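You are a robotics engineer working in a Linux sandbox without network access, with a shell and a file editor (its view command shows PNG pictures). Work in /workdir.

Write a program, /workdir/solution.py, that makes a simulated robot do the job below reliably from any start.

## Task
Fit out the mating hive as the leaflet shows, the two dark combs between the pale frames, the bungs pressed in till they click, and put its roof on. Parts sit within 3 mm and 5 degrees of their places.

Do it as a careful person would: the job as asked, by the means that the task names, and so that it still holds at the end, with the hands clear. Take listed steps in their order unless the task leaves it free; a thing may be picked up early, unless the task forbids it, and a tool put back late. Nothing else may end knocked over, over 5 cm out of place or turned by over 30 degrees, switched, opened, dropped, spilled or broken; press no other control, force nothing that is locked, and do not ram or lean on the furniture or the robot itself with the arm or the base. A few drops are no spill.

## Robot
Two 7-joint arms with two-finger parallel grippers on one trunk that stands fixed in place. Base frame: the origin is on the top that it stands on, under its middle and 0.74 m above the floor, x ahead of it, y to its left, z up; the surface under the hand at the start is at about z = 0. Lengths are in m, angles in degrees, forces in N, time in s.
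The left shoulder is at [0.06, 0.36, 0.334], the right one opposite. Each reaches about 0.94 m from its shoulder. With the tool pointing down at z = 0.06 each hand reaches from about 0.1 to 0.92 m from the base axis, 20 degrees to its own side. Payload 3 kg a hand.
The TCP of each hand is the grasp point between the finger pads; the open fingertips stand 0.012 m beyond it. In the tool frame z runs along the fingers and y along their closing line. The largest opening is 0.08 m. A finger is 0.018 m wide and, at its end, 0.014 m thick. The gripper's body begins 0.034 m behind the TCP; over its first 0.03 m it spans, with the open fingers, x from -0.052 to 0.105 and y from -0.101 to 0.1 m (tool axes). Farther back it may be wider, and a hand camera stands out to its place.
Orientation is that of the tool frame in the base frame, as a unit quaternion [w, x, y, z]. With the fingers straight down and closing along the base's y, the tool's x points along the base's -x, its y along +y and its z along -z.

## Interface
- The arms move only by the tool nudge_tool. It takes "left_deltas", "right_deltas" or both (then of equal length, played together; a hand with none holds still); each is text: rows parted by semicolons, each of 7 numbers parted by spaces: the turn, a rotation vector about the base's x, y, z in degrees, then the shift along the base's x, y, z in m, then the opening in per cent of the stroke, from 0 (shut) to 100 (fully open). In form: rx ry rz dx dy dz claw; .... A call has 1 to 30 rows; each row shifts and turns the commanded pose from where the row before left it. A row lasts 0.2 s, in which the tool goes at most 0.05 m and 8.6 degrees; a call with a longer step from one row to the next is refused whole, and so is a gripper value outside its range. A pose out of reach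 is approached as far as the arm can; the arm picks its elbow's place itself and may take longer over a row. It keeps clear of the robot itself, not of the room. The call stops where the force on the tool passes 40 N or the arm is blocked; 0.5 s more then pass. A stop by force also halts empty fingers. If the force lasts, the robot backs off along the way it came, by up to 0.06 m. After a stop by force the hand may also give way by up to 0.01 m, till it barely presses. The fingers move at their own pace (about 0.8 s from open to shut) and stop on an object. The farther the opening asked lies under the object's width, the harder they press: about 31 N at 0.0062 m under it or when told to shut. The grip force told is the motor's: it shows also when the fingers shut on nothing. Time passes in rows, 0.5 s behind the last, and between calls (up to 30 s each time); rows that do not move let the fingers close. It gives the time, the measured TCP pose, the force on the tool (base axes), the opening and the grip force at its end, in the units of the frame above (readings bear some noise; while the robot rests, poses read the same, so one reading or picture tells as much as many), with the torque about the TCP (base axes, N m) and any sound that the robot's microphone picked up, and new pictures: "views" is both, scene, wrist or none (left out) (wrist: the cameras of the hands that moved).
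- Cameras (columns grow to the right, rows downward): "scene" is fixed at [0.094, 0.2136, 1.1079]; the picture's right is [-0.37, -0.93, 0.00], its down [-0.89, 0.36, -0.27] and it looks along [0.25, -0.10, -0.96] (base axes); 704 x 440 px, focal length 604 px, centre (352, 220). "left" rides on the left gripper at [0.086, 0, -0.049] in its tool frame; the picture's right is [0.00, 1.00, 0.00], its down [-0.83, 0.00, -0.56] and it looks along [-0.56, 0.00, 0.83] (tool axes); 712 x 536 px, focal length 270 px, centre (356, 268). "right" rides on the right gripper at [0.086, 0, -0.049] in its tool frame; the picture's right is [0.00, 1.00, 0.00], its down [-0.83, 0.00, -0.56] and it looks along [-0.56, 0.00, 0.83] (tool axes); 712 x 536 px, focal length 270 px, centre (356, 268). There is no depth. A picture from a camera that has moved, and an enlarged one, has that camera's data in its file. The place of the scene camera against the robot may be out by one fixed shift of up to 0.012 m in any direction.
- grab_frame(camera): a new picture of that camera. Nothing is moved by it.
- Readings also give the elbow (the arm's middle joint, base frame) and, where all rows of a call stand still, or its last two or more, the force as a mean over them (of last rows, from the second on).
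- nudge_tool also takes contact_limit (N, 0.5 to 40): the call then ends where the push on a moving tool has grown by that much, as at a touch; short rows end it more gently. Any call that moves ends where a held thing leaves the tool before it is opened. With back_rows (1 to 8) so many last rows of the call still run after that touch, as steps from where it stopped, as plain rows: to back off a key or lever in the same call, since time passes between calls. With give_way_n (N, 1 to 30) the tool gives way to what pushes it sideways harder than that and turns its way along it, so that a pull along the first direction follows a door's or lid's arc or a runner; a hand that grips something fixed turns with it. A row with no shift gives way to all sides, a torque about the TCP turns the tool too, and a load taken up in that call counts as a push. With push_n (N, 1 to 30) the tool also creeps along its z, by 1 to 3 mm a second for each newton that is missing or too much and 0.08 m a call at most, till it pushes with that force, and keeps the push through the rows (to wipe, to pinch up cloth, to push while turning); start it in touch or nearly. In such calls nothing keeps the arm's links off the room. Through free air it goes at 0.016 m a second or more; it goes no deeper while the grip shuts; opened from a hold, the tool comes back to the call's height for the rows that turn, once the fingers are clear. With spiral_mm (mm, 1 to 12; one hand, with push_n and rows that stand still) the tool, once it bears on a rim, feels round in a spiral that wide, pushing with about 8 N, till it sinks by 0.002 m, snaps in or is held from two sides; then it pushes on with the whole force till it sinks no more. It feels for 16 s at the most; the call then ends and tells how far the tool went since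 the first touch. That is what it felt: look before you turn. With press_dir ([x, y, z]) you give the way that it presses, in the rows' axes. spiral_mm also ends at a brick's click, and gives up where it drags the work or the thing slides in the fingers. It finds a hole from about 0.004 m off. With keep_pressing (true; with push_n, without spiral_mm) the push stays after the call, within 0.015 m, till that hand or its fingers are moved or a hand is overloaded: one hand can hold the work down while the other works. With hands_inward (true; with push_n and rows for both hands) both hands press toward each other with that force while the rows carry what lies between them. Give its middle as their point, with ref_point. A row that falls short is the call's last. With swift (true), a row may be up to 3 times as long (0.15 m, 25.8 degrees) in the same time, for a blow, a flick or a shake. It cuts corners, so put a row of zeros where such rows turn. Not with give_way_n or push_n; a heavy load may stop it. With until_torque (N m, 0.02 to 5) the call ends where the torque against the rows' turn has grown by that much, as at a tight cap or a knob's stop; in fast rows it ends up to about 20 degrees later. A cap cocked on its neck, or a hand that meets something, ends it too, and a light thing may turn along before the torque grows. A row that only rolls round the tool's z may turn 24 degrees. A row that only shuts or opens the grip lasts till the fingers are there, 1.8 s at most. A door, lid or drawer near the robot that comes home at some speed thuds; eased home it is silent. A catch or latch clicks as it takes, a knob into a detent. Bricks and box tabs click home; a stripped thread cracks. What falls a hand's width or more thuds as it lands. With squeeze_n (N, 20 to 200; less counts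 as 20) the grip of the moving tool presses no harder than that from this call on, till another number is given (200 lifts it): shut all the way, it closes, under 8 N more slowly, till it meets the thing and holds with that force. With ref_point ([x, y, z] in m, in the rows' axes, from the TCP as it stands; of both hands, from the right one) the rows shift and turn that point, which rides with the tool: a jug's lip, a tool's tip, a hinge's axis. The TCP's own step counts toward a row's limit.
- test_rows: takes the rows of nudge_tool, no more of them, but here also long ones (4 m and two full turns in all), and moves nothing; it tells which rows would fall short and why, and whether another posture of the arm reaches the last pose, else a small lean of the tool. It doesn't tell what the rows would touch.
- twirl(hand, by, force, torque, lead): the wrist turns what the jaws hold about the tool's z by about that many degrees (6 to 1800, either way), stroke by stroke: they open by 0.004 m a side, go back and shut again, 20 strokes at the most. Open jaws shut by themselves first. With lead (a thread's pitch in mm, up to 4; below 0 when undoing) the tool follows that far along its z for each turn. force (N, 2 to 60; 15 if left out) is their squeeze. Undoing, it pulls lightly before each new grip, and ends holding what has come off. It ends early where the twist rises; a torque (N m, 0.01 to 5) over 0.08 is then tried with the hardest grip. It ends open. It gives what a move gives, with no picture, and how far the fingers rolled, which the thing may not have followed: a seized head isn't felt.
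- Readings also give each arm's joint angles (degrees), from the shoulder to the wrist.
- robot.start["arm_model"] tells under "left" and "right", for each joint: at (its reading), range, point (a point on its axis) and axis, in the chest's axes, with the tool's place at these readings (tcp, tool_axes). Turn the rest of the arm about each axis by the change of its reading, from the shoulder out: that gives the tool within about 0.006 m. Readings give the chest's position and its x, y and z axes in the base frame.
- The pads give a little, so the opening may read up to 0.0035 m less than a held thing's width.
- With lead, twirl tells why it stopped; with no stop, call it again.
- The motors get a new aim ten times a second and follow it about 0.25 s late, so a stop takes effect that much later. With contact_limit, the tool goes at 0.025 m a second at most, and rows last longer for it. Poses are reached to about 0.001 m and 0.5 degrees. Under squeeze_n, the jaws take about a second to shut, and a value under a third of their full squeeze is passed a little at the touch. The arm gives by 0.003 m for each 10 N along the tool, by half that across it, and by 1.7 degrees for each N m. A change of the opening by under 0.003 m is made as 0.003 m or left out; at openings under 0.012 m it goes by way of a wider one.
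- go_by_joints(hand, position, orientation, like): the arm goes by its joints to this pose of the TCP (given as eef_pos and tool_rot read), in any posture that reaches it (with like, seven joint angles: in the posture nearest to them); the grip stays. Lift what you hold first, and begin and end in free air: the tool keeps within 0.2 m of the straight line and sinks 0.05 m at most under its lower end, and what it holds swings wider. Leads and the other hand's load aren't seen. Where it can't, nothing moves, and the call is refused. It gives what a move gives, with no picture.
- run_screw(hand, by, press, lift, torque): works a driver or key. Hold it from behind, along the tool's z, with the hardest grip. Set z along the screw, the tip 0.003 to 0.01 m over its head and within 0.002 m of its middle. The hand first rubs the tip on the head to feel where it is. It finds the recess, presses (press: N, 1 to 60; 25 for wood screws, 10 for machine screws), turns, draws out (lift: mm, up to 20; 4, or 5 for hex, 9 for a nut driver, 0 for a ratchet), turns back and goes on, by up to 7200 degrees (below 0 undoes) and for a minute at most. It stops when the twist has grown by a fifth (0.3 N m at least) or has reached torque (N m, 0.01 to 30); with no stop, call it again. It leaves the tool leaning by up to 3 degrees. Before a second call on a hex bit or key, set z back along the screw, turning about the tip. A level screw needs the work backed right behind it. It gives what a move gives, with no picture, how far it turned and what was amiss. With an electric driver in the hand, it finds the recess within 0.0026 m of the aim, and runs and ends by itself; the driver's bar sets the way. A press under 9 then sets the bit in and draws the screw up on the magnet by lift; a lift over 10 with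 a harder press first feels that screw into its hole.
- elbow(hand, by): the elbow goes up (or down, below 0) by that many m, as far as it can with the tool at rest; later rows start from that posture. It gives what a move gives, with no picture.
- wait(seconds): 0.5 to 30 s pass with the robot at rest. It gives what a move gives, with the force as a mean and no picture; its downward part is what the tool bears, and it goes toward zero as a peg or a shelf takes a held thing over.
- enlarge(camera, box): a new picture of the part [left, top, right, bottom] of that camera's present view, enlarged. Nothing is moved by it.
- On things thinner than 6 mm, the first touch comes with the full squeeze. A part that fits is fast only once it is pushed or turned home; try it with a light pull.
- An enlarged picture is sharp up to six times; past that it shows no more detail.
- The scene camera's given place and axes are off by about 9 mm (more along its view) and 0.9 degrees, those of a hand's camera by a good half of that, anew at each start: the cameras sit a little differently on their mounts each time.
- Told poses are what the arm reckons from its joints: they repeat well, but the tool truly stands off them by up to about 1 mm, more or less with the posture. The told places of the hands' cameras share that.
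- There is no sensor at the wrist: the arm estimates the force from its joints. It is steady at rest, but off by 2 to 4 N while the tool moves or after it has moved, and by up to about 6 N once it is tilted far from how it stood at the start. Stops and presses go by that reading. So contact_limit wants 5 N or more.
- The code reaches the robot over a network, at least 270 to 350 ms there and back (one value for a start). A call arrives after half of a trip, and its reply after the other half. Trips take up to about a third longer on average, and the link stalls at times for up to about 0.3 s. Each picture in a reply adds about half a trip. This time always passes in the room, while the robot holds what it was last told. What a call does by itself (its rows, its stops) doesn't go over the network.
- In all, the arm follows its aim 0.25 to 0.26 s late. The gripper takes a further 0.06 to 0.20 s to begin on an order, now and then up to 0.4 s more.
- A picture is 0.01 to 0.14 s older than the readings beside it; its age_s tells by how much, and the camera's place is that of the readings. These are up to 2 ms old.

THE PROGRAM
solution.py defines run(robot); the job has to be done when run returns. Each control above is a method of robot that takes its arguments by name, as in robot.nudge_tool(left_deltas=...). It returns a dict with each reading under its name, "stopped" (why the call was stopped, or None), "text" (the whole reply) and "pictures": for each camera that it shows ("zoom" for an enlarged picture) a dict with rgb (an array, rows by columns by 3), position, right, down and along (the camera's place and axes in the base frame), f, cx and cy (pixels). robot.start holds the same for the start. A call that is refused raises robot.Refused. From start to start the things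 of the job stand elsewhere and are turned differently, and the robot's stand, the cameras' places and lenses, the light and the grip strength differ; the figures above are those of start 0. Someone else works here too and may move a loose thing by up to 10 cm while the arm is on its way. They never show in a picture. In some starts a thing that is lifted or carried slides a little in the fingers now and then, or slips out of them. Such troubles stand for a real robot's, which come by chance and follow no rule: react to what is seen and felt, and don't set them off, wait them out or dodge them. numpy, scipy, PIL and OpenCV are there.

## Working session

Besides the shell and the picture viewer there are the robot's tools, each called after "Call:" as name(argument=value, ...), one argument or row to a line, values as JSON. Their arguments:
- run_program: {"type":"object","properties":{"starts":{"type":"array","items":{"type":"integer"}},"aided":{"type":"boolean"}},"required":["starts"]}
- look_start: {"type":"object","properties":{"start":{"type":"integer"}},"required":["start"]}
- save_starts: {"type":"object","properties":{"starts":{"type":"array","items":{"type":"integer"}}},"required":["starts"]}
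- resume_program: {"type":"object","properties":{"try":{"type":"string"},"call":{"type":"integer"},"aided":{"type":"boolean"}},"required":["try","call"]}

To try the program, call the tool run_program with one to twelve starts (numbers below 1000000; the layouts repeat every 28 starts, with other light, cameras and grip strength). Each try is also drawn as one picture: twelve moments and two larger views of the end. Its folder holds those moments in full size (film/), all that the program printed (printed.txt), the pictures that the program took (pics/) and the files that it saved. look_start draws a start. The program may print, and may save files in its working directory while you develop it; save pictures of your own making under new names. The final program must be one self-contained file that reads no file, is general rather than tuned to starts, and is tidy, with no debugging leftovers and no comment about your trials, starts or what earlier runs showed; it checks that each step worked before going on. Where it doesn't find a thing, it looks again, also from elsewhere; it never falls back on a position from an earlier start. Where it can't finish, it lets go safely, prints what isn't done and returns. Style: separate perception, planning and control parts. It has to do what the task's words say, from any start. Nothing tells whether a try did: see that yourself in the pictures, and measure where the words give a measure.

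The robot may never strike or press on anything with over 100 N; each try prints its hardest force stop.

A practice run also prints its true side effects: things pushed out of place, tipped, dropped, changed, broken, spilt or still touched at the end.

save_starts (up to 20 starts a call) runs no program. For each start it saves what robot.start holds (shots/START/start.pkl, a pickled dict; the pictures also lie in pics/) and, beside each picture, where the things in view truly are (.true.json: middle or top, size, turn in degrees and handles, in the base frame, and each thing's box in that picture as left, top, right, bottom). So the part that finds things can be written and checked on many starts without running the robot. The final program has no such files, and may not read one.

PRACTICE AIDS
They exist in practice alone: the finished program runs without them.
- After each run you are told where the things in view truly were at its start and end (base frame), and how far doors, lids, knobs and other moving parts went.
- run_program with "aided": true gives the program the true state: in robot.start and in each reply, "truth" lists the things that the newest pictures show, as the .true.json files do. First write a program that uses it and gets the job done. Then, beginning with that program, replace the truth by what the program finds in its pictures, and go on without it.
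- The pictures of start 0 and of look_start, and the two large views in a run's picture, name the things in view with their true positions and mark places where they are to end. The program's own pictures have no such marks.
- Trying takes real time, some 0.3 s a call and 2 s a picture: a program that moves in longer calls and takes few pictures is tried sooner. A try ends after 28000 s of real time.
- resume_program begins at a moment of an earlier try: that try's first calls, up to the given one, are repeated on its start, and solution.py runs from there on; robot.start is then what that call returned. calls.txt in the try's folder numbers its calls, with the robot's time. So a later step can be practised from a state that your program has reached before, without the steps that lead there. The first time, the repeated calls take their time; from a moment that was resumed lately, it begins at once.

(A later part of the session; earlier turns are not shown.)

View /workdir/runs/017_start3/film.png

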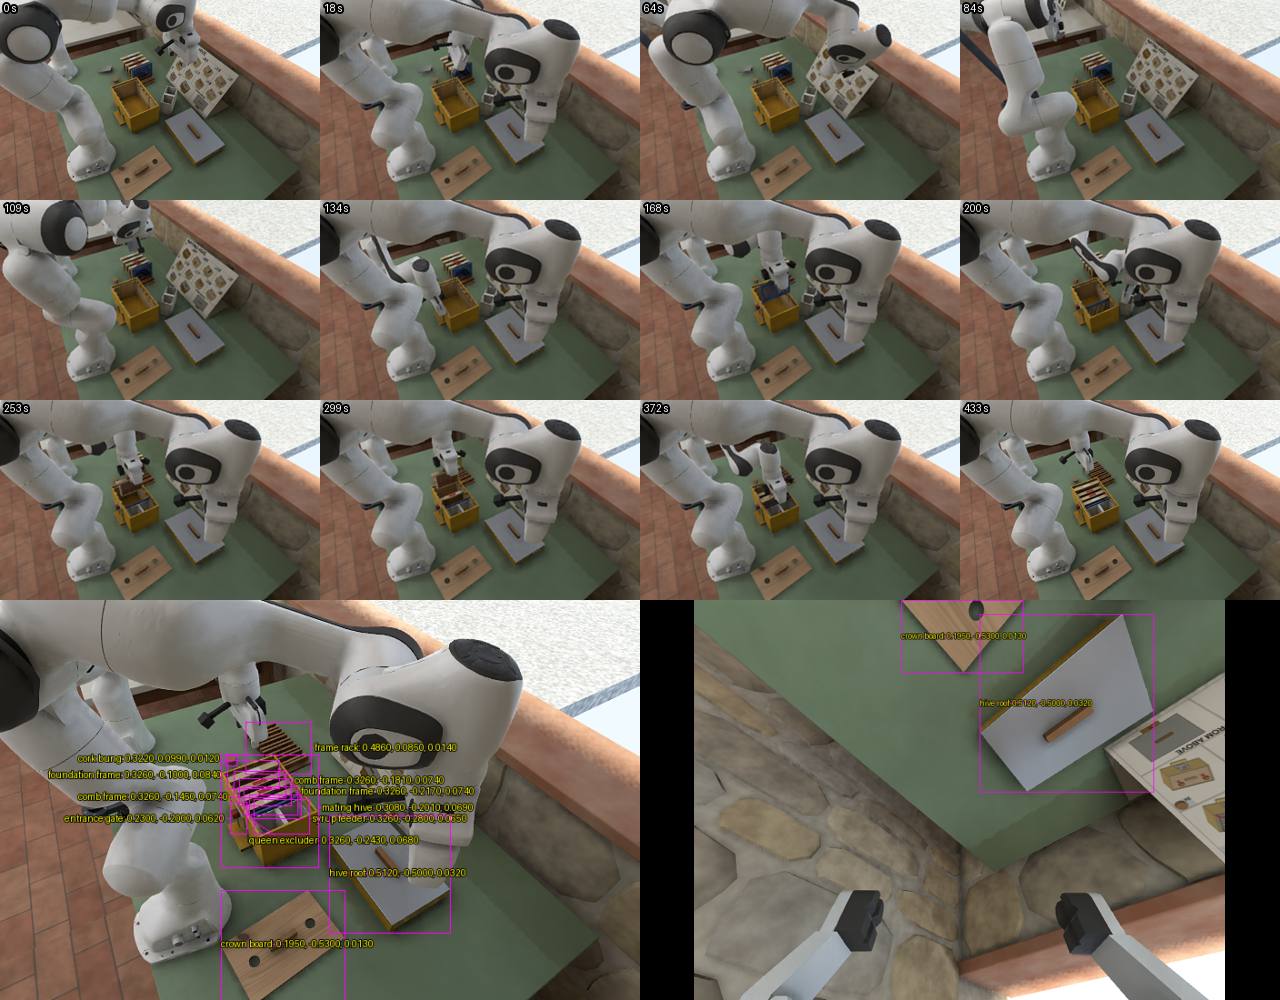

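```bash
cd /workdir && wc -l src/*.py && cat src/a_geometry.py src/b_things.py
```

```text
  185 src/a_geometry.py
  347 src/b_things.py
  277 src/c_vision.py
  161 src/d_detect.py
  110 src/e_arm.py
  387 src/f_planner.py
  152 src/g_control.py
  294 src/h_job.py
 1913 total
"""Fit out the mating hive in the leaflet's order.

The file has five parts: geometry, the things of the job, perception, planning and control.
Poses are 4 x 4 matrices in the base frame; lengths are in m and angles in degrees.
"""
import heapq
import itertools
from dataclasses import dataclass, field, replace

import cv2
import numpy as np
from scipy.optimize import least_squares
from scipy.spatial.transform import Rotation

MM = 0.001
HANDS = ("left", "right")


class Trouble(Exception):
    """A step did not work as planned."""


# =====================================================================================
# Geometry
# =====================================================================================

def shift(x=0.0, y=0.0, z=0.0):
    pose = np.eye(4)
    pose[:3, 3] = x, y, z
    return pose


def turn(axis, degrees):
    pose = np.eye(4)
    pose[:3, :3] = Rotation.from_euler(axis, degrees, degrees=True).as_matrix()
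    return pose


def about(axis, angles):
    """Rotation matrices about y or z for an array of angles in rad."""
    cos, sin, matrices = np.cos(angles), np.sin(angles), np.zeros(np.shape(angles) + (3, 3))
    i, j, k = (2, 0, 1) if axis == "y" else (0, 1, 2)
    matrices[..., i, i], matrices[..., j, j], matrices[..., k, k] = cos, cos, 1
    matrices[..., j, i], matrices[..., i, j] = sin, -sin
    return matrices


def from_twist(twist):
    """The pose of a shift (m) and a rotation vector (rad)."""
    pose = shift(*twist[:3])
    pose[:3, :3] = Rotation.from_rotvec(twist[3:]).as_matrix()
    return pose


def inverse(pose):
    result = np.eye(4)
    result[:3, :3] = pose[:3, :3].T
    result[:3, 3] = -pose[:3, :3].T @ pose[:3, 3]
    return result


def apply(pose, points):
    return np.asarray(points, float) @ pose[:3, :3].T + pose[:3, 3]


def unit(vectors):
    return vectors / np.maximum(np.linalg.norm(vectors, axis=-1, keepdims=True), 1e-12)


def rotation_between(start, end):
    """The rotation vector (degrees, base axes) that turns one pose into another."""
    return Rotation.from_matrix(end[:3, :3] @ start[:3, :3].T).as_rotvec(degrees=True)


def gap(start, end):
    """Distance and angle between two poses."""
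    return np.linalg.norm(end[:3, 3] - start[:3, 3]), np.linalg.norm(rotation_between(start, end))


def blend(start, end, share):
    pose = from_twist(np.r_[0, 0, 0, np.radians(rotation_between(start, end)) * share]) @ start
    pose[:3, 3] = start[:3, 3] + share * (end[:3, 3] - start[:3, 3])
    return pose


def line(start, end, step=0.02, angle=10.0):
    """Poses along the straight way, the start left out."""
    distance, degrees = gap(start, end)
    count = max(1, int(np.ceil(max(distance / step, degrees / angle))))
    return [blend(start, end, i / count) for i in range(1, count + 1)]


def raised(pose, height):
    return shift(z=height) @ pose


def heading(vector):
    return np.degrees(np.arctan2(vector[1], vector[0]))


def wrap(degrees):
    return (degrees + 180.0) % 360.0 - 180.0


class Boxes:
    """A set of oriented boxes."""

    def __init__(self, centres, axes, halves):
        self.centres, self.axes, self.halves = centres, axes, halves

    @classmethod
    def of(cls, spans):
        """From rows of x0, x1, y0, y1, z0, z1 in mm."""
        spans = np.sort(np.array(spans, float).reshape(-1, 3, 2), axis=2) * MM
        return cls(spans.mean(2), np.tile(np.eye(3), (len(spans), 1, 1)), np.ptp(spans, axis=2) / 2)

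    @classmethod
    def join(cls, sets):
        sets = [cls.of([])] + list(sets)
        return cls(*(np.concatenate([getattr(s, name) for s in sets]) for name in ("centres", "axes", "halves")))

    def at(self, pose):
        return Boxes(apply(pose, self.centres), pose[:3, :3] @ self.axes, self.halves)

    def along(self, poses):
        """A copy at each of several poses."""
        poses = np.asarray(poses)
        centres = self.centres @ poses[:, :3, :3].transpose(0, 2, 1) + poses[:, None, :3, 3]
        axes = poses[:, None, :3, :3] @ self.axes
        return Boxes(centres.reshape(-1, 3), axes.reshape(-1, 3, 3), np.tile(self.halves, (len(poses), 1)))

    def corners(self):
        signs = np.array(list(itertools.product((-1, 1), repeat=3)))
        offsets = np.einsum("bij,bsj->bsi", self.axes, self.halves[:, None] * signs)
        return (self.centres[:, None] + offsets).reshape(-1, 3)

    def local(self, points):
        return ((points - self.centres[:, None]) @ self.axes).transpose(1, 0, 2)

    def distance(self, points):
        """Signed distance from each point to the nearest box."""
        excess = np.abs(self.local(points)) - self.halves
        distances = np.linalg.norm(np.maximum(excess, 0), axis=2) + np.minimum(excess.max(2), 0)
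        return distances.min(1, initial=np.inf)

    def hide(self, eye, points):
        """Which points lie behind a box as seen from the eye."""
        origin = self.local(eye[None])
        ray = self.local(points) - origin
        ray[np.abs(ray) < 1e-9] = 1e-9
        one, two = (-self.halves - origin) / ray, (self.halves - origin) / ray
        enter, leave = np.minimum(one, two).max(2), np.maximum(one, two).min(2)
        return ((enter < leave) & (enter > 0) & (enter < 1)).any(1)

    def ranges(self, eye, rays):
        """How far unit rays go from the eye before they meet a box."""
        ranges = np.full(len(rays), np.inf)
        for centre, axes, half in zip(self.centres, self.axes, self.halves):
            toward = centre - eye
            near = np.nonzero(rays @ toward > np.sqrt(max(toward @ toward - half @ half, 0)))[0]
            one, two = ((toward @ axes + sign * half) / (rays[near] @ axes + 1e-12) for sign in (-1, 1))
            enter, leave = np.minimum(one, two).max(1), np.maximum(one, two).min(1)
            ranges[near] = np.minimum(ranges[near], np.where((enter < leave) & (enter > 0), enter, np.inf))
        return ranges

    def grown(self, margin):
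        return Boxes(self.centres, self.axes, self.halves + margin)

    def clearance(self, other, enough=0.03):
        """The gap to another set by separating axes; negative where they overlap."""
        offsets = other.centres[None] - self.centres[:, None]
        reach = [np.einsum("bij,bj->bi", np.abs(s.axes), s.halves) for s in (self, other)]
        mine, theirs = np.nonzero((np.abs(offsets) - reach[0][:, None] - reach[1][None]).max(2) < enough)
        if not len(mine):
            return enough
        a, b = self.axes[mine].transpose(0, 2, 1), other.axes[theirs].transpose(0, 2, 1)
        crossed = np.cross(a[:, :, None], b[:, None]).reshape(-1, 9, 3)
        crossed = np.where(np.linalg.norm(crossed, axis=2, keepdims=True) < 1e-6, a[:, :1], crossed)
        axes = unit(np.concatenate([a, b, crossed], axis=1))
        apart = np.abs(axes @ offsets[mine, theirs][..., None])
        apart -= np.abs(axes @ self.axes[mine]) @ self.halves[mine][..., None]
        apart -= np.abs(axes @ other.axes[theirs]) @ other.halves[theirs][..., None]
        return min(enough, apart.max(axis=(1, 2)).min())


# =====================================================================================
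# The things of the job
# =====================================================================================
# Every shape is drawn in mm as it stands in the finished hive: origin under its middle,
# x toward the hive's back, y along the hive, z up.

def both_sides(material, *span, axis):
    mirrored = list(span)
    mirrored[2 * axis:2 * axis + 2] = -span[2 * axis + 1], -span[2 * axis]
    return [(material, *span), (material, *mirrored)]


def walls(material, x, y, thickness, bottom, top):
    return (both_sides(material, x - thickness, x, -y, y, bottom, top, axis=0)
            + both_sides(material, thickness - x, x - thickness, y - thickness, y, bottom, top, axis=1))


def spread(low, high, step):
    count = max(1, int(round((high - low) / step)))
    return low + (np.arange(count) + 0.5) * (high - low) / count


def columns(rows):
    return [np.array(column) for column in zip(*rows)]


@dataclass
class Resting:
    """One way in which a shape lies on the table, with coloured points that then show and one at its middle."""
    pose: np.ndarray
    points: np.ndarray
    normals: np.ndarray
    materials: np.ndarray
    mark: np.ndarray
    mark_material: str


class Shape:
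    """Boxes with materials, and the points on their edges and faces that a camera can check."""

    def __init__(self, blocks, labels=(), step=5, symmetry=2):
        self.boxes = self.screens = self.bulk = Boxes.of([block[1:] for block in blocks])
        self.step, self.material, self.symmetry = step * MM, blocks[0][0], symmetry
        main = Boxes.of([block[1:] for block in blocks if block[0] == self.material]).corners()
        self.extent = main.min(0), main.max(0)
        self.edges, self.faces = [], []
        for index, block in enumerate(blocks):
            self._add_block(block[0], self.boxes.centres[index], self.boxes.halves[index])
        for material, *span in labels:
            self._add_label(material, Boxes.of([span]))
        self.middle = np.mean(self.extent, axis=0)

    def _free(self, points):
        return self.boxes.distance(points) > 0

    def _add_block(self, material, centre, half):
        axes = np.eye(3)
        for k in range(3):
            i, j = (k + 1) % 3, (k + 2) % 3
            for a, b in itertools.product((-1, 1), repeat=2):
                one, two = a * axes[i], b * axes[j]
                points = centre + (one + two) * half + np.outer(spread(-half[k], half[k], self.step), axes[k])
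                convex = np.all([self._free(points + 1e-4 * d) for d in (one + two, one - two, two - one)], axis=0)
                self.edges += [(p, axes[k], one, two, material, True) for p in points[convex]]
            grid = np.array([u * axes[i] + v * axes[j] for u in spread(-half[i], half[i], 2 * self.step)
                             for v in spread(-half[j], half[j], 2 * self.step)])
            for normal in (axes[k], -axes[k]):
                points = centre + normal * half + grid
                self.faces += [(p, normal, material) for p in points[self._free(points + 1e-4 * normal)]]

    def _add_label(self, material, label):
        centre, half, axes = label.centres[0], label.halves[0], np.eye(3)
        self.faces = [(p, n, material if label.distance(p[None])[0] < 1e-4 else m) for p, n, m in self.faces]
        for k in (0, 1):
            for side in (axes[1 - k], -axes[1 - k]):
                for along in spread(-half[k], half[k], self.step):
                    rim = unit(axes[2] + 0.01 * side)
                    self.edges.append((centre + side * half + along * axes[k], axes[k], axes[2], rim, material, True))

    def add_ring(self, material, y, z, radius, up=1, outward=1):
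        """The round edge of a disc (outward 1) or of a hole (outward -1)."""
        for angle in spread(0, 2 * np.pi, 0.2):
            radial = np.array([np.cos(angle), np.sin(angle), 0])
            self.edges.append((np.array([0, y, z]) * MM + radial * radius * MM, np.cross([0, 0, 1], radial),
                               np.array([0, 0, up]), outward * radial, material, True))

    def add_cylinder(self, material, radius, bottom, top):
        self.add_ring(material, 0, bottom, radius, up=-1)
        self.add_ring(material, 0, top, radius - 0.5)
        angles = np.linspace(0, 2 * np.pi, 25)
        radials = np.stack([np.cos(angles), np.sin(angles), 0 * angles], axis=1)
        up = np.array([0.0, 0.0, 1.0])
        for one, two in zip(radials, radials[1:]):
            radial = unit(one + two)
            for z in spread(bottom, top, 2.5):
                self.edges.append(((radial * radius + up * z) * MM, up, one, two, material, False))
            self.faces += [((radial * radius + up * (bottom + top) / 2) * MM, radial, material),
                           ((radial * radius * 0.7 + up * top) * MM, up, material),
                           ((radial * radius * 0.7 + up * bottom) * MM, -up, material)]

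    def _surround(self):
        """Points just outside the outline, each with the normals of the two faces that meet there."""
        half, axes, rows = np.ptp(self.extent, axis=0) / 2, np.eye(3), []
        for k, a, b in itertools.product(range(3), (-1, 1), (-1, 1)):
            one, two = a * axes[(k + 1) % 3], b * axes[(k + 2) % 3]
            rows += [(self.middle + (one + two) * (half + max(4 * MM, 0.06 * half.max())) + along * axes[k], one, two)
                     for along in spread(-half[k], half[k], half.max() / 2)]
        return columns(rows)

    def _resting(self, pose, sides, focus):
        points, normals, materials = columns(self.faces)
        up = pose[2, :3]
        top = (normals @ up > 0.5) & ~self.screens.hide(self.middle + 100 * up, points + MM * normals)
        outer = (np.abs(normals @ up) < 0.5) & (((points - self.middle) * normals).sum(1) > 0)
        groups = [top & (materials == material) for material in sorted(set(materials[top]))]
        groups += [outer & (materials == self.material)] * sides
        random = np.random.default_rng(0)
        chosen = np.concatenate([random.choice(np.nonzero(group)[0], 24 if self.material in materials[group] else 10)
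                                 for group in groups])
        mark = np.argmin(np.linalg.norm(np.cross(points - self.middle - np.array(focus) * MM, up), axis=1) + ~top)
        return Resting(pose, points[chosen], normals[chosen], materials[chosen], points[mark], materials[mark])

    def finish(self, rests=(np.eye(4),), sides=False, focus=(0, 0, 0)):
        """Rests are the ways in which it can lie; with sides, its walls show better than its top."""
        self.edges, self.surround = columns(self.edges), self._surround()
        self.rests = [self._resting(pose, sides, focus) for pose in rests]
        return self

    def resting(self, pose):
        return max(self.rests, key=lambda rest: rest.pose[2, :3] @ pose[2, :3])


HIVE_RIM = 137
GROOVE = -42
NOTCHES = (-16, 21, 58, 95)
HOLES = (-75, 75)
IN_RACK = [shift(z=8 * MM)]


def hive_shape():
    blocks = walls("yellow", 82, 127, 6, 0, HIVE_RIM) + [("yellow", -76, 76, -121, 121, 0, 12)]
    blocks += both_sides("liner", -68, 68, 113, 121, 12, 125, axis=1)
    blocks += both_sides("liner", 68, 76, -121, GROOVE - 3.5, 12, 125, axis=0)
    blocks += both_sides("liner", 68, 76, GROOVE + 3.5, 121, 12, 115, axis=0)
    starts = [GROOVE + 3.5] + [y + 11 for y in NOTCHES]
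    for start, end in zip(starts, [y - 11 for y in NOTCHES] + [121]):
        blocks += both_sides("liner", 68, 76, start, end, 115, 125, axis=0)
    blocks += [("yellow", -117, -82, -50, 50, 6, 12)]
    blocks += both_sides("metal", -87, -82, 30.5, 38, 12, 70.5, axis=1)
    blocks += both_sides("metal", -90, -87, 23, 38, 12, 70.5, axis=1)
    return Shape(blocks, step=6, symmetry=1).finish(sides=True)


def frame_shape(label, wax):
    blocks = [("pale", -75, 75, -10, 10, 90, 100), ("liner", -55, 55, -7, 7, 0, 7), (wax, -55, 55, -3, 3, 7, 90)]
    blocks += both_sides("liner", 55, 61.5, -7, 7, 0, 90, axis=0)
    return Shape(blocks, [(label, -20, 20, -7, 7, 100, 100)], step=4).finish(IN_RACK)


def crown_shape():
    shape = Shape([("pine", -75, 75, -120, 120, 0, 6), ("cork", -7, 7, -35, 35, 6, 26)], step=6)
    for y in HOLES:
        shape.add_ring("pine", y, 6, 12.5, outward=-1)
        shape.faces = [face for face in shape.faces if np.hypot(face[0][0], face[0][1] - y * MM) > 14 * MM]
    return shape.finish()


def bung_shape():
    shape = Shape([("cork", -17, 17, -17, 17, 7, 23), ("cork", -12, 12, -12, 12, 0, 7)], symmetry=12)
    shape.edges, shape.faces = [], []
    shape.screens = shape.bulk = Boxes.of([(-12, 12, -12, 12, 8, 22.5)])
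    shape.add_cylinder("cork", 17, 7, 23)
    return shape.finish()


def roof_shape():
    blocks = [("metal", -91, 91, -136, 136, 42, 44), ("cork", -8, 8, -45, 45, 44, 64)]
    return Shape(blocks + walls("yellow", 90, 135, 6, 0, 42), step=7).finish()


def rack_shape():
    blocks = [("brown", -60, 60, -125, 125, 0, 8)]
    for y, half in ((-100, 3.5), (-60, 4), (-20, 8), (20, 8), (60, 8), (100, 8)):
        blocks += [("brown", -60, 60, y + side * half, y + side * (half + 7), 8, 28) for side in (-1, 1)]
    return Shape(blocks, step=10, symmetry=1).finish(focus=(0, -110, 0))


def leaflet_shape():
    """A card that leans back from its foot line; only its margins are plain paper."""
    shape = Shape([("paper", -3, 0, -210, 210, 0, 315)], step=12, symmetry=1)
    shape.faces = [face for face in shape.faces if abs(face[0][1]) > 0.19 or face[0][2] < 0.02]
    return shape.finish([turn("y", 33)])


def gate_shape():
    """It lies tilted on its knob, or flat with the knob up."""
    rests = [shift(z=1.9 * MM) @ turn("y", -75.9), shift(z=2 * MM) @ turn("y", 90)]
    blocks = [("metal", -2, 2, -30, 30, 0, 100), ("red", -21.7, -2, -9, 9, 78.5, 98.5)]
    return Shape(blocks, step=3, symmetry=1).finish(rests)


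def feeder_shape():
    blocks = walls("white", 66.5, 31.5, 3, 0, 105)
    blocks += [("white", -63.5, 63.5, -28.5, 28.5, 0, 3), ("white", -6, 6, -28.5, 28.5, 85, 105)]
    shape = Shape(blocks, step=4)
    shape.bulk = Boxes.of([(-66.5, 66.5, -31.5, 31.5, 0, 105)])
    return shape.finish(sides=True)


HIVE = hive_shape()
GATE = gate_shape()
EXCLUDER = Shape([("blue", -75, 75, -3, 3, 0, 112)], step=4).finish(IN_RACK, sides=True)
FEEDER = feeder_shape()
COMB = frame_shape("red", "brown")
FOUNDATION = frame_shape("white", "yellow")
CROWN = crown_shape()
BUNG = bung_shape()
ROOF = roof_shape()
RACK = rack_shape()
LEAFLET = leaflet_shape()


PALM = Boxes.of([(-23, 23, -103, 103, -60, -34), (-33, 33, -105, 105, -125, -60), (-54, 0, -20, 20, -85, -40),
                 (72, 114, -16, 16, -80, -36), (30, 90, -8, 8, -100, -60), (-47, 47, -47, 47, -200, -100)])


def finger_boxes(opening):
    inner = opening / MM / 2
    blocks = (both_sides("", -9, 9, inner, inner + 14, -5, 12, axis=1)
              + both_sides("", -10, 10, inner + 6, inner + 20, -14, -5, axis=1)
              + both_sides("", -11, 11, inner + 6, inner + 27, -34, -14, axis=1))
    return Boxes.of([block[1:] for block in blocks])


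def hand_boxes(opening):
    """Fingers, body, camera and wrist in the tool frame."""
    return Boxes.join([finger_boxes(opening), PALM])


@dataclass
class Hold:
    """A place to pinch a thing, in its own frame and in mm."""
    point: tuple
    axis: float  # heading of the closing line
    width: float
    depth: float  # how far the fingertips reach below the point
    spare: float  # opening beyond the width on the way in
    drop: float = 0.0  # height over its seat at which the fingers have to let it go
    cost: float = 0.0
    fits: bool = True  # whether there is room for these fingers in the hive


@dataclass(eq=False)
class Thing:
    name: str
    shape: Shape
    holds: list = ()
    seat: np.ndarray = None  # its place in the hive's frame
    stops: tuple = ()  # heights over the seat (mm) just before it enters something narrow
    pads: list = ()  # points on its top (mm) by which the fingertips can slide it over the table
    pose: np.ndarray = None  # None as long as it isn't found

    @property
    def boxes(self):
        return self.shape.boxes.at(self.pose)

    @property
    def middle(self):
        return apply(self.pose, self.shape.middle)


KNOB = Hold((-14, 0, 98.5), 90, 18, 17, 22)


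def job_parts():
    """The parts in the leaflet's order."""
    def seat(x, y, z):
        return shift(x * MM, y * MM, z * MM)

    edges = [Hold((0, 0, z), 90, 60, 12, spare, cost=abs(z - 50) / 30 + (20 - spare) / 8)
             for z in (50, 35, 65, 80) for spare in (20, 10)]
    sheet = [Hold((0, 0, 112), 90, 6, depth, 14, cost=(20 - depth) / 8) for depth in (20, 16)]
    bar = [Hold((0, 0, 105), 0, 12, depth, 20, cost=(20 - depth) / 8) for depth in (20, 16)]
    bar += [Hold((x, 0, 105), 90, 63, 22, 16, cost=1 + abs(x) / 30, fits=False) for x in (0, -30, 30)]
    deep, shallow = Hold((0, 0, 100), 90, 20, 12, 6), Hold((0, 0, 100), 90, 20, 7, 6, drop=8)
    head = [Hold((0, 0, 23), axis, 34, 14, 16) for axis in range(0, 180, 30)]
    corners = [(x, y, 6) for x in (-45, 45) for y in (0, -85, 85)]
    return [Thing("gate", GATE, edges, seat(-84.5, 0, 12), (66,), pads=[(0, 0, z) for z in (50, 70, 30)]),
            Thing("excluder", EXCLUDER, sheet, seat(0, GROOVE, 12), (131,)),
            Thing("feeder", FEEDER, bar, seat(0, -79, 12), (131,)),
            Thing("first comb", COMB, [deep], seat(0, NOTCHES[1], 25), (122, 27)),
            Thing("second comb", COMB, [deep], seat(0, NOTCHES[2], 25), (122, 27)),
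            Thing("first pale frame", FOUNDATION, [shallow], seat(0, NOTCHES[0], 25), (122, 27)),
            Thing("second pale frame", FOUNDATION, [shallow], seat(0, NOTCHES[3], 25), (122, 27)),
            Thing("crown board", CROWN, [Hold((0, 0, 26), 0, 14, 17, 24)], seat(0, 0, 125), (22,),
                  pads=[(0, 0, 26)] + corners),
            Thing("first bung", BUNG, head, seat(0, HOLES[0], 124), (25,)),
            Thing("second bung", BUNG, head, seat(0, HOLES[1], 124), (25,)),
            Thing("roof", ROOF, [Hold((0, 0, 64), 0, 16, 17, 24)], seat(0, 0, 112), (55,), pads=[(0, 0, 64)])]


class Scene:
    """Where the things are, as far as they have been seen."""

    TABLE = Boxes.of([(-400, 1400, -1400, 1400, -100, 0)])
    POST = Boxes.join([Boxes.of([(-100, 60, -55, 55, 0, 80), (-100, 90, -30, 30, 80, 130)]),
                       Boxes.of([(-25, 25, -22, 22, 0, 1000)]).at(shift(-0.005, 0, 0.12) @ turn("y", -10))])
    FEET = Boxes.of([(-100, 135, y - 60, y + 60, 0, 140) for y in (-360, 360)]
                    + [(-100, 90, y - 95, y + 95, 0, 50) for y in (-360, 360)])
    UNSEEN = Boxes.of([(150, 900, -800, 800, 0, 170), (620, 900, -800, 800, 0, 270)])
    WALLS = Boxes.of([(-900, 900, -1100, -880, 0, 1200), (500, 700, -1000, 1000, 0, 250)])

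    def __init__(self):
        self.hive, self.rack, self.leaflet = Thing("hive", HIVE), Thing("rack", RACK), Thing("leaflet", LEAFLET)
        self.parts = job_parts()
        self.gate, self.excluder, self.feeder, *frames, self.crown, first_bung, second_bung, self.roof = self.parts
        self.things = [self.hive, self.leaflet, self.roof, self.excluder, *frames, self.rack, self.crown, self.feeder,
                       first_bung, second_bung, self.gate]  # the plainest first, since they hide the others
        self.fitted = []
        self.centre = None  # where the hive stood at first, in the middle of the table

    def work_area(self):
        return (0.08, self.centre[1] - 0.68), (self.centre[0] + 0.47, self.centre[1] + 0.68)

    def set_pose(self, thing, pose):
        """The hive takes the parts in it along."""
        for part in self.fitted if thing is self.hive and pose is not None else ():
            part.pose = pose @ part.seat
        thing.pose = pose

    def known(self, without=()):
        return [thing for thing in self.things if thing.pose is not None and thing not in without]

    def obstacles(self, without=(), table=True):
        walls = self.WALLS.at(shift(0.35, 0.2) if self.centre is None else shift(*self.centre))
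        fixed = [self.POST, self.FEET, walls] + [self.TABLE] * table + [self.UNSEEN] * (self.leaflet.pose is None)
        return Boxes.join(fixed + [thing.boxes for thing in self.known(without)])

    def screens(self, without=()):
        """What can hide a thing from a camera."""
        return Boxes.join(thing.shape.bulk.at(thing.pose) for thing in self.known(without))

    def seats(self, part):
        """The poses, all alike by its symmetry, in which a part sits in the hive."""
        return [self.hive.pose @ part.seat @ turn("z", angle) for angle in range(0, 360, 360 // part.shape.symmetry)]
```

```bash
cd /workdir && cat src/h_job.py
```

```text
class Job:
    """Carries out the leaflet's steps and checks each of them."""

    def __init__(self, robot):
        self.link, self.scene = Link(robot), Scene()
        self.hands = [Hand(self.link, name) for name in HANDS]
        self.planner, self.watch = Planner(self.scene, self.hands), Watch(self.scene)

    # ----- getting about

    def travel(self, hand, posture, tool=None):
        if tool is not None or np.abs(hand.joints - posture).max() > 5:
            *vias, last = self.planner.route(hand, posture)
            for via in vias:
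                hand.go(via)
            hand.go(last, tool)

    def make_way(self, hand, rest=None):
        """Send the other arm to its rest."""
        other = self.planner.other(hand)
        rest = self.planner.rest(other) if rest is None else rest
        try:
            self.travel(other, rest)
        except Trouble:
            self.travel(hand, self.planner.rest(hand))
            self.travel(other, rest)

    def approach(self, hand, stroke):
        self.make_way(hand, stroke.rest)
        self.travel(hand, stroke.path[-1], stroke.entry)
        hand.stroke = stroke

    def withdraw(self, hand):
        """Leave the present stroke the way the tool came, gently at first."""
        if hand.stroke:
            stroke, hand.stroke = hand.stroke, None
            way = unit((stroke.entry - stroke.contact)[:3, 3])
            length = way @ (stroke.entry - hand.aim)[:3, 3]
            hand.move(shift(*way * min(length, 0.03)) @ hand.aim, step=0.008)
            hand.move(shift(*way * (way @ (stroke.entry - hand.aim)[:3, 3])) @ hand.aim)

    # ----- looking

    def look(self, hand):
        return hand.look(self.planner.other(hand))

    def look_at(self, hand, target, yaws=range(0, 360, 45), pitches=(0,), distances=(0.45,)):
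        """A list with a picture of a point, empty if the arm can't get there."""
        try:
            self.travel(hand, *self.planner.viewpoint(hand, target, yaws, pitches, distances))
        except Trouble:
            return []
        return [self.look(hand)]

    def survey(self):
        """Find the hive, align both cameras on it, and find all other things."""
        views = []
        for x, y in ((0.34, 0.33), (0.45, 0.2), (0.4, 0.45)):
            for hand in self.hands:
                views += self.look_at(hand, (x, y * hand.side, 0), (0,), distances=(0.58,))
            self.watch.first_sight_of_hive(views[-2:])
            if self.scene.hive.pose is not None:
                break
        else:
            raise Trouble("the hive is nowhere to be seen")
        for hand in self.hands:
            self.make_way(hand)
            middle = apply(self.scene.hive.pose, [0, 0, 0.08])
            toward = heading(middle - hand.arm.shoulder)
            for swing, pitches in ((-70, (15, 25, 5)), (0, (30, 40, 20)), (70, (20, 10, 30))):
                yaws = toward + swing * hand.side + np.array([0, -20, 20])
                views += self.look_at(hand, middle, yaws, pitches, (0.34, 0.42, 0.5))
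            views += self.look_at(hand, middle + [0.22, 0.15 * hand.side, -0.08])
            own = [view for view in views if view.camera is hand.camera]
            self.scene.hive.pose = calibrate(hand.camera, own, self.scene.hive.pose)
        self.watch.find_missing(views)

    def look_for_missing(self):
        """Look at the table from more places until every thing is found."""
        views = []
        for x, y in ((0.15, 0.2), (0.15, -0.2), (-0.05, 0.35), (-0.05, -0.35), (0.2, 0.45), (0.2, -0.45), (0.25, 0)):
            if all(thing.pose is not None for thing in self.scene.things):
                return
            target = shift(x, y)[:3, 3] + self.scene.centre
            hand = min(self.hands, key=lambda hand: np.linalg.norm(hand.arm.shoulder - target))
            self.make_way(hand)
            views += self.look_at(hand, target, pitches=(0, 15), distances=(0.45, 0.55))
            self.watch.find_missing(views)

    def close_in(self, hand, thing, offset):
        """Bring the tool down to just over its place on a thing, watching for changes on the way."""
        planned = thing.pose
        for height in (None, 0.045):
            if height:
                hand.move(raised(thing.pose @ offset, height))
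            view = self.look(hand)
            seen = self.watch.follow(thing, view)
            others = self.watch.notice_changes(view, [thing]) if not height else []
            if others or not seen or np.max(gap(planned, thing.pose) / np.array([0.008, 6])) > 1:
                raise Trouble(f"the {(others or [thing])[0].name} is not where it was")
        return thing.pose @ offset

    def measure_load(self, hand, view):
        pose = self.watch.free_pose(hand.load.shape, hand.load_pose, view, hand.tool, Watch.HELD)
        if pose is None:
            raise Trouble(f"the {hand.load.name} can't be made out in the {hand.name} hand")
        hand.grasp = replace(hand.grasp, tool=inverse(pose) @ hand.tool)

    # ----- moving things

    def take(self, thing, plan):
        hand = plan.hand
        hand.set_opening(plan.grasp.opening)
        self.approach(hand, plan.pick)
        contact = self.close_in(hand, thing, plan.grasp.tool)
        if hand.feel([hand.trimmed(raised(contact, 0.035)), hand.trimmed(contact)]):
            if gap(hand.tool, contact)[0] > 3 * MM:
                raise Trouble(f"the {hand.name} hand met something on the way to the {thing.name}")
            hand.move(raised(hand.tool, 0.5 * MM))
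        hand.grip(thing, replace(plan.grasp, tool=inverse(thing.pose) @ hand.tool))
        thing.pose = None
        self.withdraw(hand)

    def hand_over(self, plan):
        giver, taker, meeting = plan.hand, self.planner.other(plan.hand), plan.meeting
        thing = giver.load
        taker.set_opening(meeting.grasp.opening)
        self.make_way(giver)
        self.travel(giver, meeting.arrive.rest, meeting.leave.contact)
        self.measure_load(giver, self.look(giver))
        self.travel(taker, meeting.arrive.path[-1], meeting.arrive.entry)
        taker.stroke, pose = meeting.arrive, giver.load_pose
        for standoff in (0.06, 0.03):
            taker.move(pose @ meeting.grasp.tool @ shift(z=-standoff))
            frame = upright_frame(thing.shape, pose)
            pose = self.watch.free_pose(thing.shape, pose, self.look(taker), frame, [(2, 2, 2, 1, 1, 1), Watch.LOOSE[0]])
            if pose is None:
                raise Trouble(f"the {taker.name} hand can't make out the {thing.name}")
        contact = taker.trimmed(pose @ meeting.grasp.tool)
        if taker.feel([contact @ shift(z=-0.025), contact]):
            raise Trouble(f"the {taker.name} hand met something on the way to the {thing.name}")
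        taker.grip(thing, replace(meeting.grasp, tool=inverse(pose) @ taker.tool))
        giver.stroke, taker.stroke = meeting.leave, None
        giver.let_go()
        self.withdraw(giver)
        return taker

    def set_down(self, hand, stroke, target):
        """Stand the held thing on the table."""
        thing = hand.load
        self.approach(hand, stroke)
        self.measure_load(hand, self.look(hand))
        goal = target @ hand.grasp.tool
        hand.move(raised(goal, (stroke.entry - stroke.contact)[2, 3]))
        hand.feel([raised(goal, 0.015)], step=0.01) or hand.feel([raised(goal, -3 * MM)], step=0.002)
        thing.pose = hand.load_pose
        hand.let_go()
        self.withdraw(hand)
        self.watch.follow(thing, self.look(hand))

    def slide(self, thing, plan):
        hand, start = plan.hand, thing.pose
        hand.set_opening(0.06)
        self.approach(hand, plan.stroke)
        contact = self.close_in(hand, thing, inverse(start) @ plan.stroke.contact)
        hand.set_opening(0.0)
        touched = hand.feel([raised(contact, 0.01)]) or hand.feel([raised(contact, -6 * MM)], 5.0, 0.002)
        if not touched or gap(hand.tool, contact)[0] > 6 * MM:
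            raise Trouble(f"the {hand.name} hand didn't land on the {thing.name}")
        reason = hand.play([hand.aim] * 3 + line(hand.aim, plan.motion @ hand.aim, 0.004, 2.0), push_n=6)
        thing.pose = hand.tool @ inverse(contact) @ thing.pose
        hand.move(raised(hand.aim, 0.02))
        self.withdraw(hand)
        hand.set_opening(0.06)
        if not self.watch.follow(thing, self.look(hand)) or reason:
            raise Trouble(f"sliding the {thing.name} didn't work")

    # ----- fitting

    def seat_in_view(self, part, seat, view, screens):
        """Where a view shows a seat, which is given by the scene; a bung's is in the crown board."""
        base = self.scene.crown if part.shape is BUNG else self.scene.hive
        pose = self.watch.steady_pose(base, view, screens)
        if pose is None:
            self.watch.notice_changes(view)
            raise Trouble(f"the {base.name} isn't seen where it was")
        nominal = self.scene.hive.pose @ base.seat if part.shape is BUNG else base.pose
        return min((pose @ turn("z", angle) @ inverse(nominal) @ seat for angle in (0, 180)),
                   key=lambda option: gap(option, seat)[0] + gap(option, seat)[1])

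    def preview_seat(self, part, plan):
        """Measure a seat with the empty hand, for a part that will hide it."""
        plan.hand.set_opening(Hand.STROKE)
        self.approach(plan.hand, plan.place)
        plan.hand.stroke = None
        return self.seat_in_view(part, plan.target, self.look(plan.hand), Boxes.of([]))

    def line_up(self, hand, seat, measured):
        """The aim that puts the held part on its seat, from a new picture."""
        part, view = hand.load, self.look(hand)
        self.measure_load(hand, view)
        if measured is None:
            measured = self.seat_in_view(part, seat, view, part.shape.bulk.at(hand.load_pose))
        return hand.trimmed(measured @ hand.grasp.tool)

    def insert(self, hand, stroke, seat, measured):
        """Lower the held part onto its seat, lining it up before each narrow place."""
        part, stops, drop = hand.load, [stop * MM for stop in hand.load.stops], hand.grasp.hold.drop * MM
        self.approach(hand, stroke)
        goal = self.line_up(hand, seat, measured)
        hand.move(raised(goal, max((hand.aim - goal)[2, 3], stops[0])))
        hand.move(raised(goal, stops[0]), step=0.015)
        height = stops[0]
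        for _ in range(6):
            goal = self.line_up(hand, seat, measured)
            onward = max([stop for stop in stops if stop < height] + [drop or -2 * MM])
            first = max(height - 0.022, onward)
            touched = (hand.feel([raised(goal, height), raised(goal, first)], 8.0, 0.002)
                       or first > onward and hand.feel([raised(goal, onward)], 8.0))
            left = (hand.tool - goal)[2, 3]
            if left < drop + 2.5 * MM or part.shape in (BUNG, ROOF) and left < 0.008:
                return
            height = min(stop for stop in stops + [max(left + 0.006, stops[0])] if stop > left) if touched else onward
            hand.move(raised(hand.aim, height - (hand.aim - goal)[2, 3]), step=0.008)
        raise Trouble(f"the {part.name} doesn't go in")

    def press_bung(self, hand):
        """Push the held bung home."""
        hand.feel([raised(hand.aim, -0.015)], 38.0, 0.001)

    def check_seated(self, hand, part, seat):
        view = self.look(hand)
        seat = self.seat_in_view(part, seat, view, Boxes.of([]))
        part.pose = self.watch.free_pose(part.shape, part.pose, view, upright_frame(part.shape, part.pose),
                                         [(1.5, 1.5, 1.5, 1, 1, 1), *Watch.LOOSE], [part])
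        if part.pose is None or np.max(gap(seat, part.pose) / np.array([0.003, 5])) > 1:
            raise Trouble(f"the {part.name} doesn't sit right")

    def fit(self, part, plan):
        measured = self.preview_seat(part, plan) if part.shape in (CROWN, ROOF) else None
        self.take(part, plan)
        hand = self.hand_over(plan) if plan.meeting else plan.hand
        self.insert(hand, plan.place, plan.target, measured)
        if part.shape is BUNG:
            self.press_bung(hand)
        part.pose = raised(hand.load_pose, -hand.grasp.hold.drop * MM)
        hand.let_go(2.5 * MM)
        self.withdraw(hand)
        hand.set_opening(Hand.STROKE)
        self.check_seated(hand, part, plan.target)
        self.scene.fitted.append(part)

    def recover(self):
        """Get both hands into free air and empty."""
        for hand in self.hands:
            self.withdraw(hand)
        for hand in self.hands:
            if hand.load:
                raise Trouble("still holding")

    def do_step(self, part):
        for _ in range(8):
            try:
                self.look_for_missing()
                if part.pose is None:
                    raise Trouble(f"the {part.name} isn't found")
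                thing, plan = self.planner.next_move(part)
                if isinstance(plan, Slide):
                    self.slide(thing, plan)
                elif plan.final:
                    return self.fit(part, plan)
                else:
                    self.take(thing, plan)
                    self.set_down(plan.hand, plan.place, plan.target)
            except Trouble as trouble:
                print(f"{part.name}: {trouble}")
                self.recover()
        raise Trouble(f"the {part.name} could not be fitted")

    def run(self):
        try:
            self.survey()
            for part in self.scene.parts:
                self.do_step(part)
            for hand in self.hands:
                self.make_way(hand)
            print("The hive is fitted out.")
        except Trouble as trouble:
            print(f"Stopped: {trouble}.")
            print("Not done:", ", ".join(part.name for part in self.scene.parts if part not in self.scene.fitted))


def run(robot):
    Job(robot).run()
```

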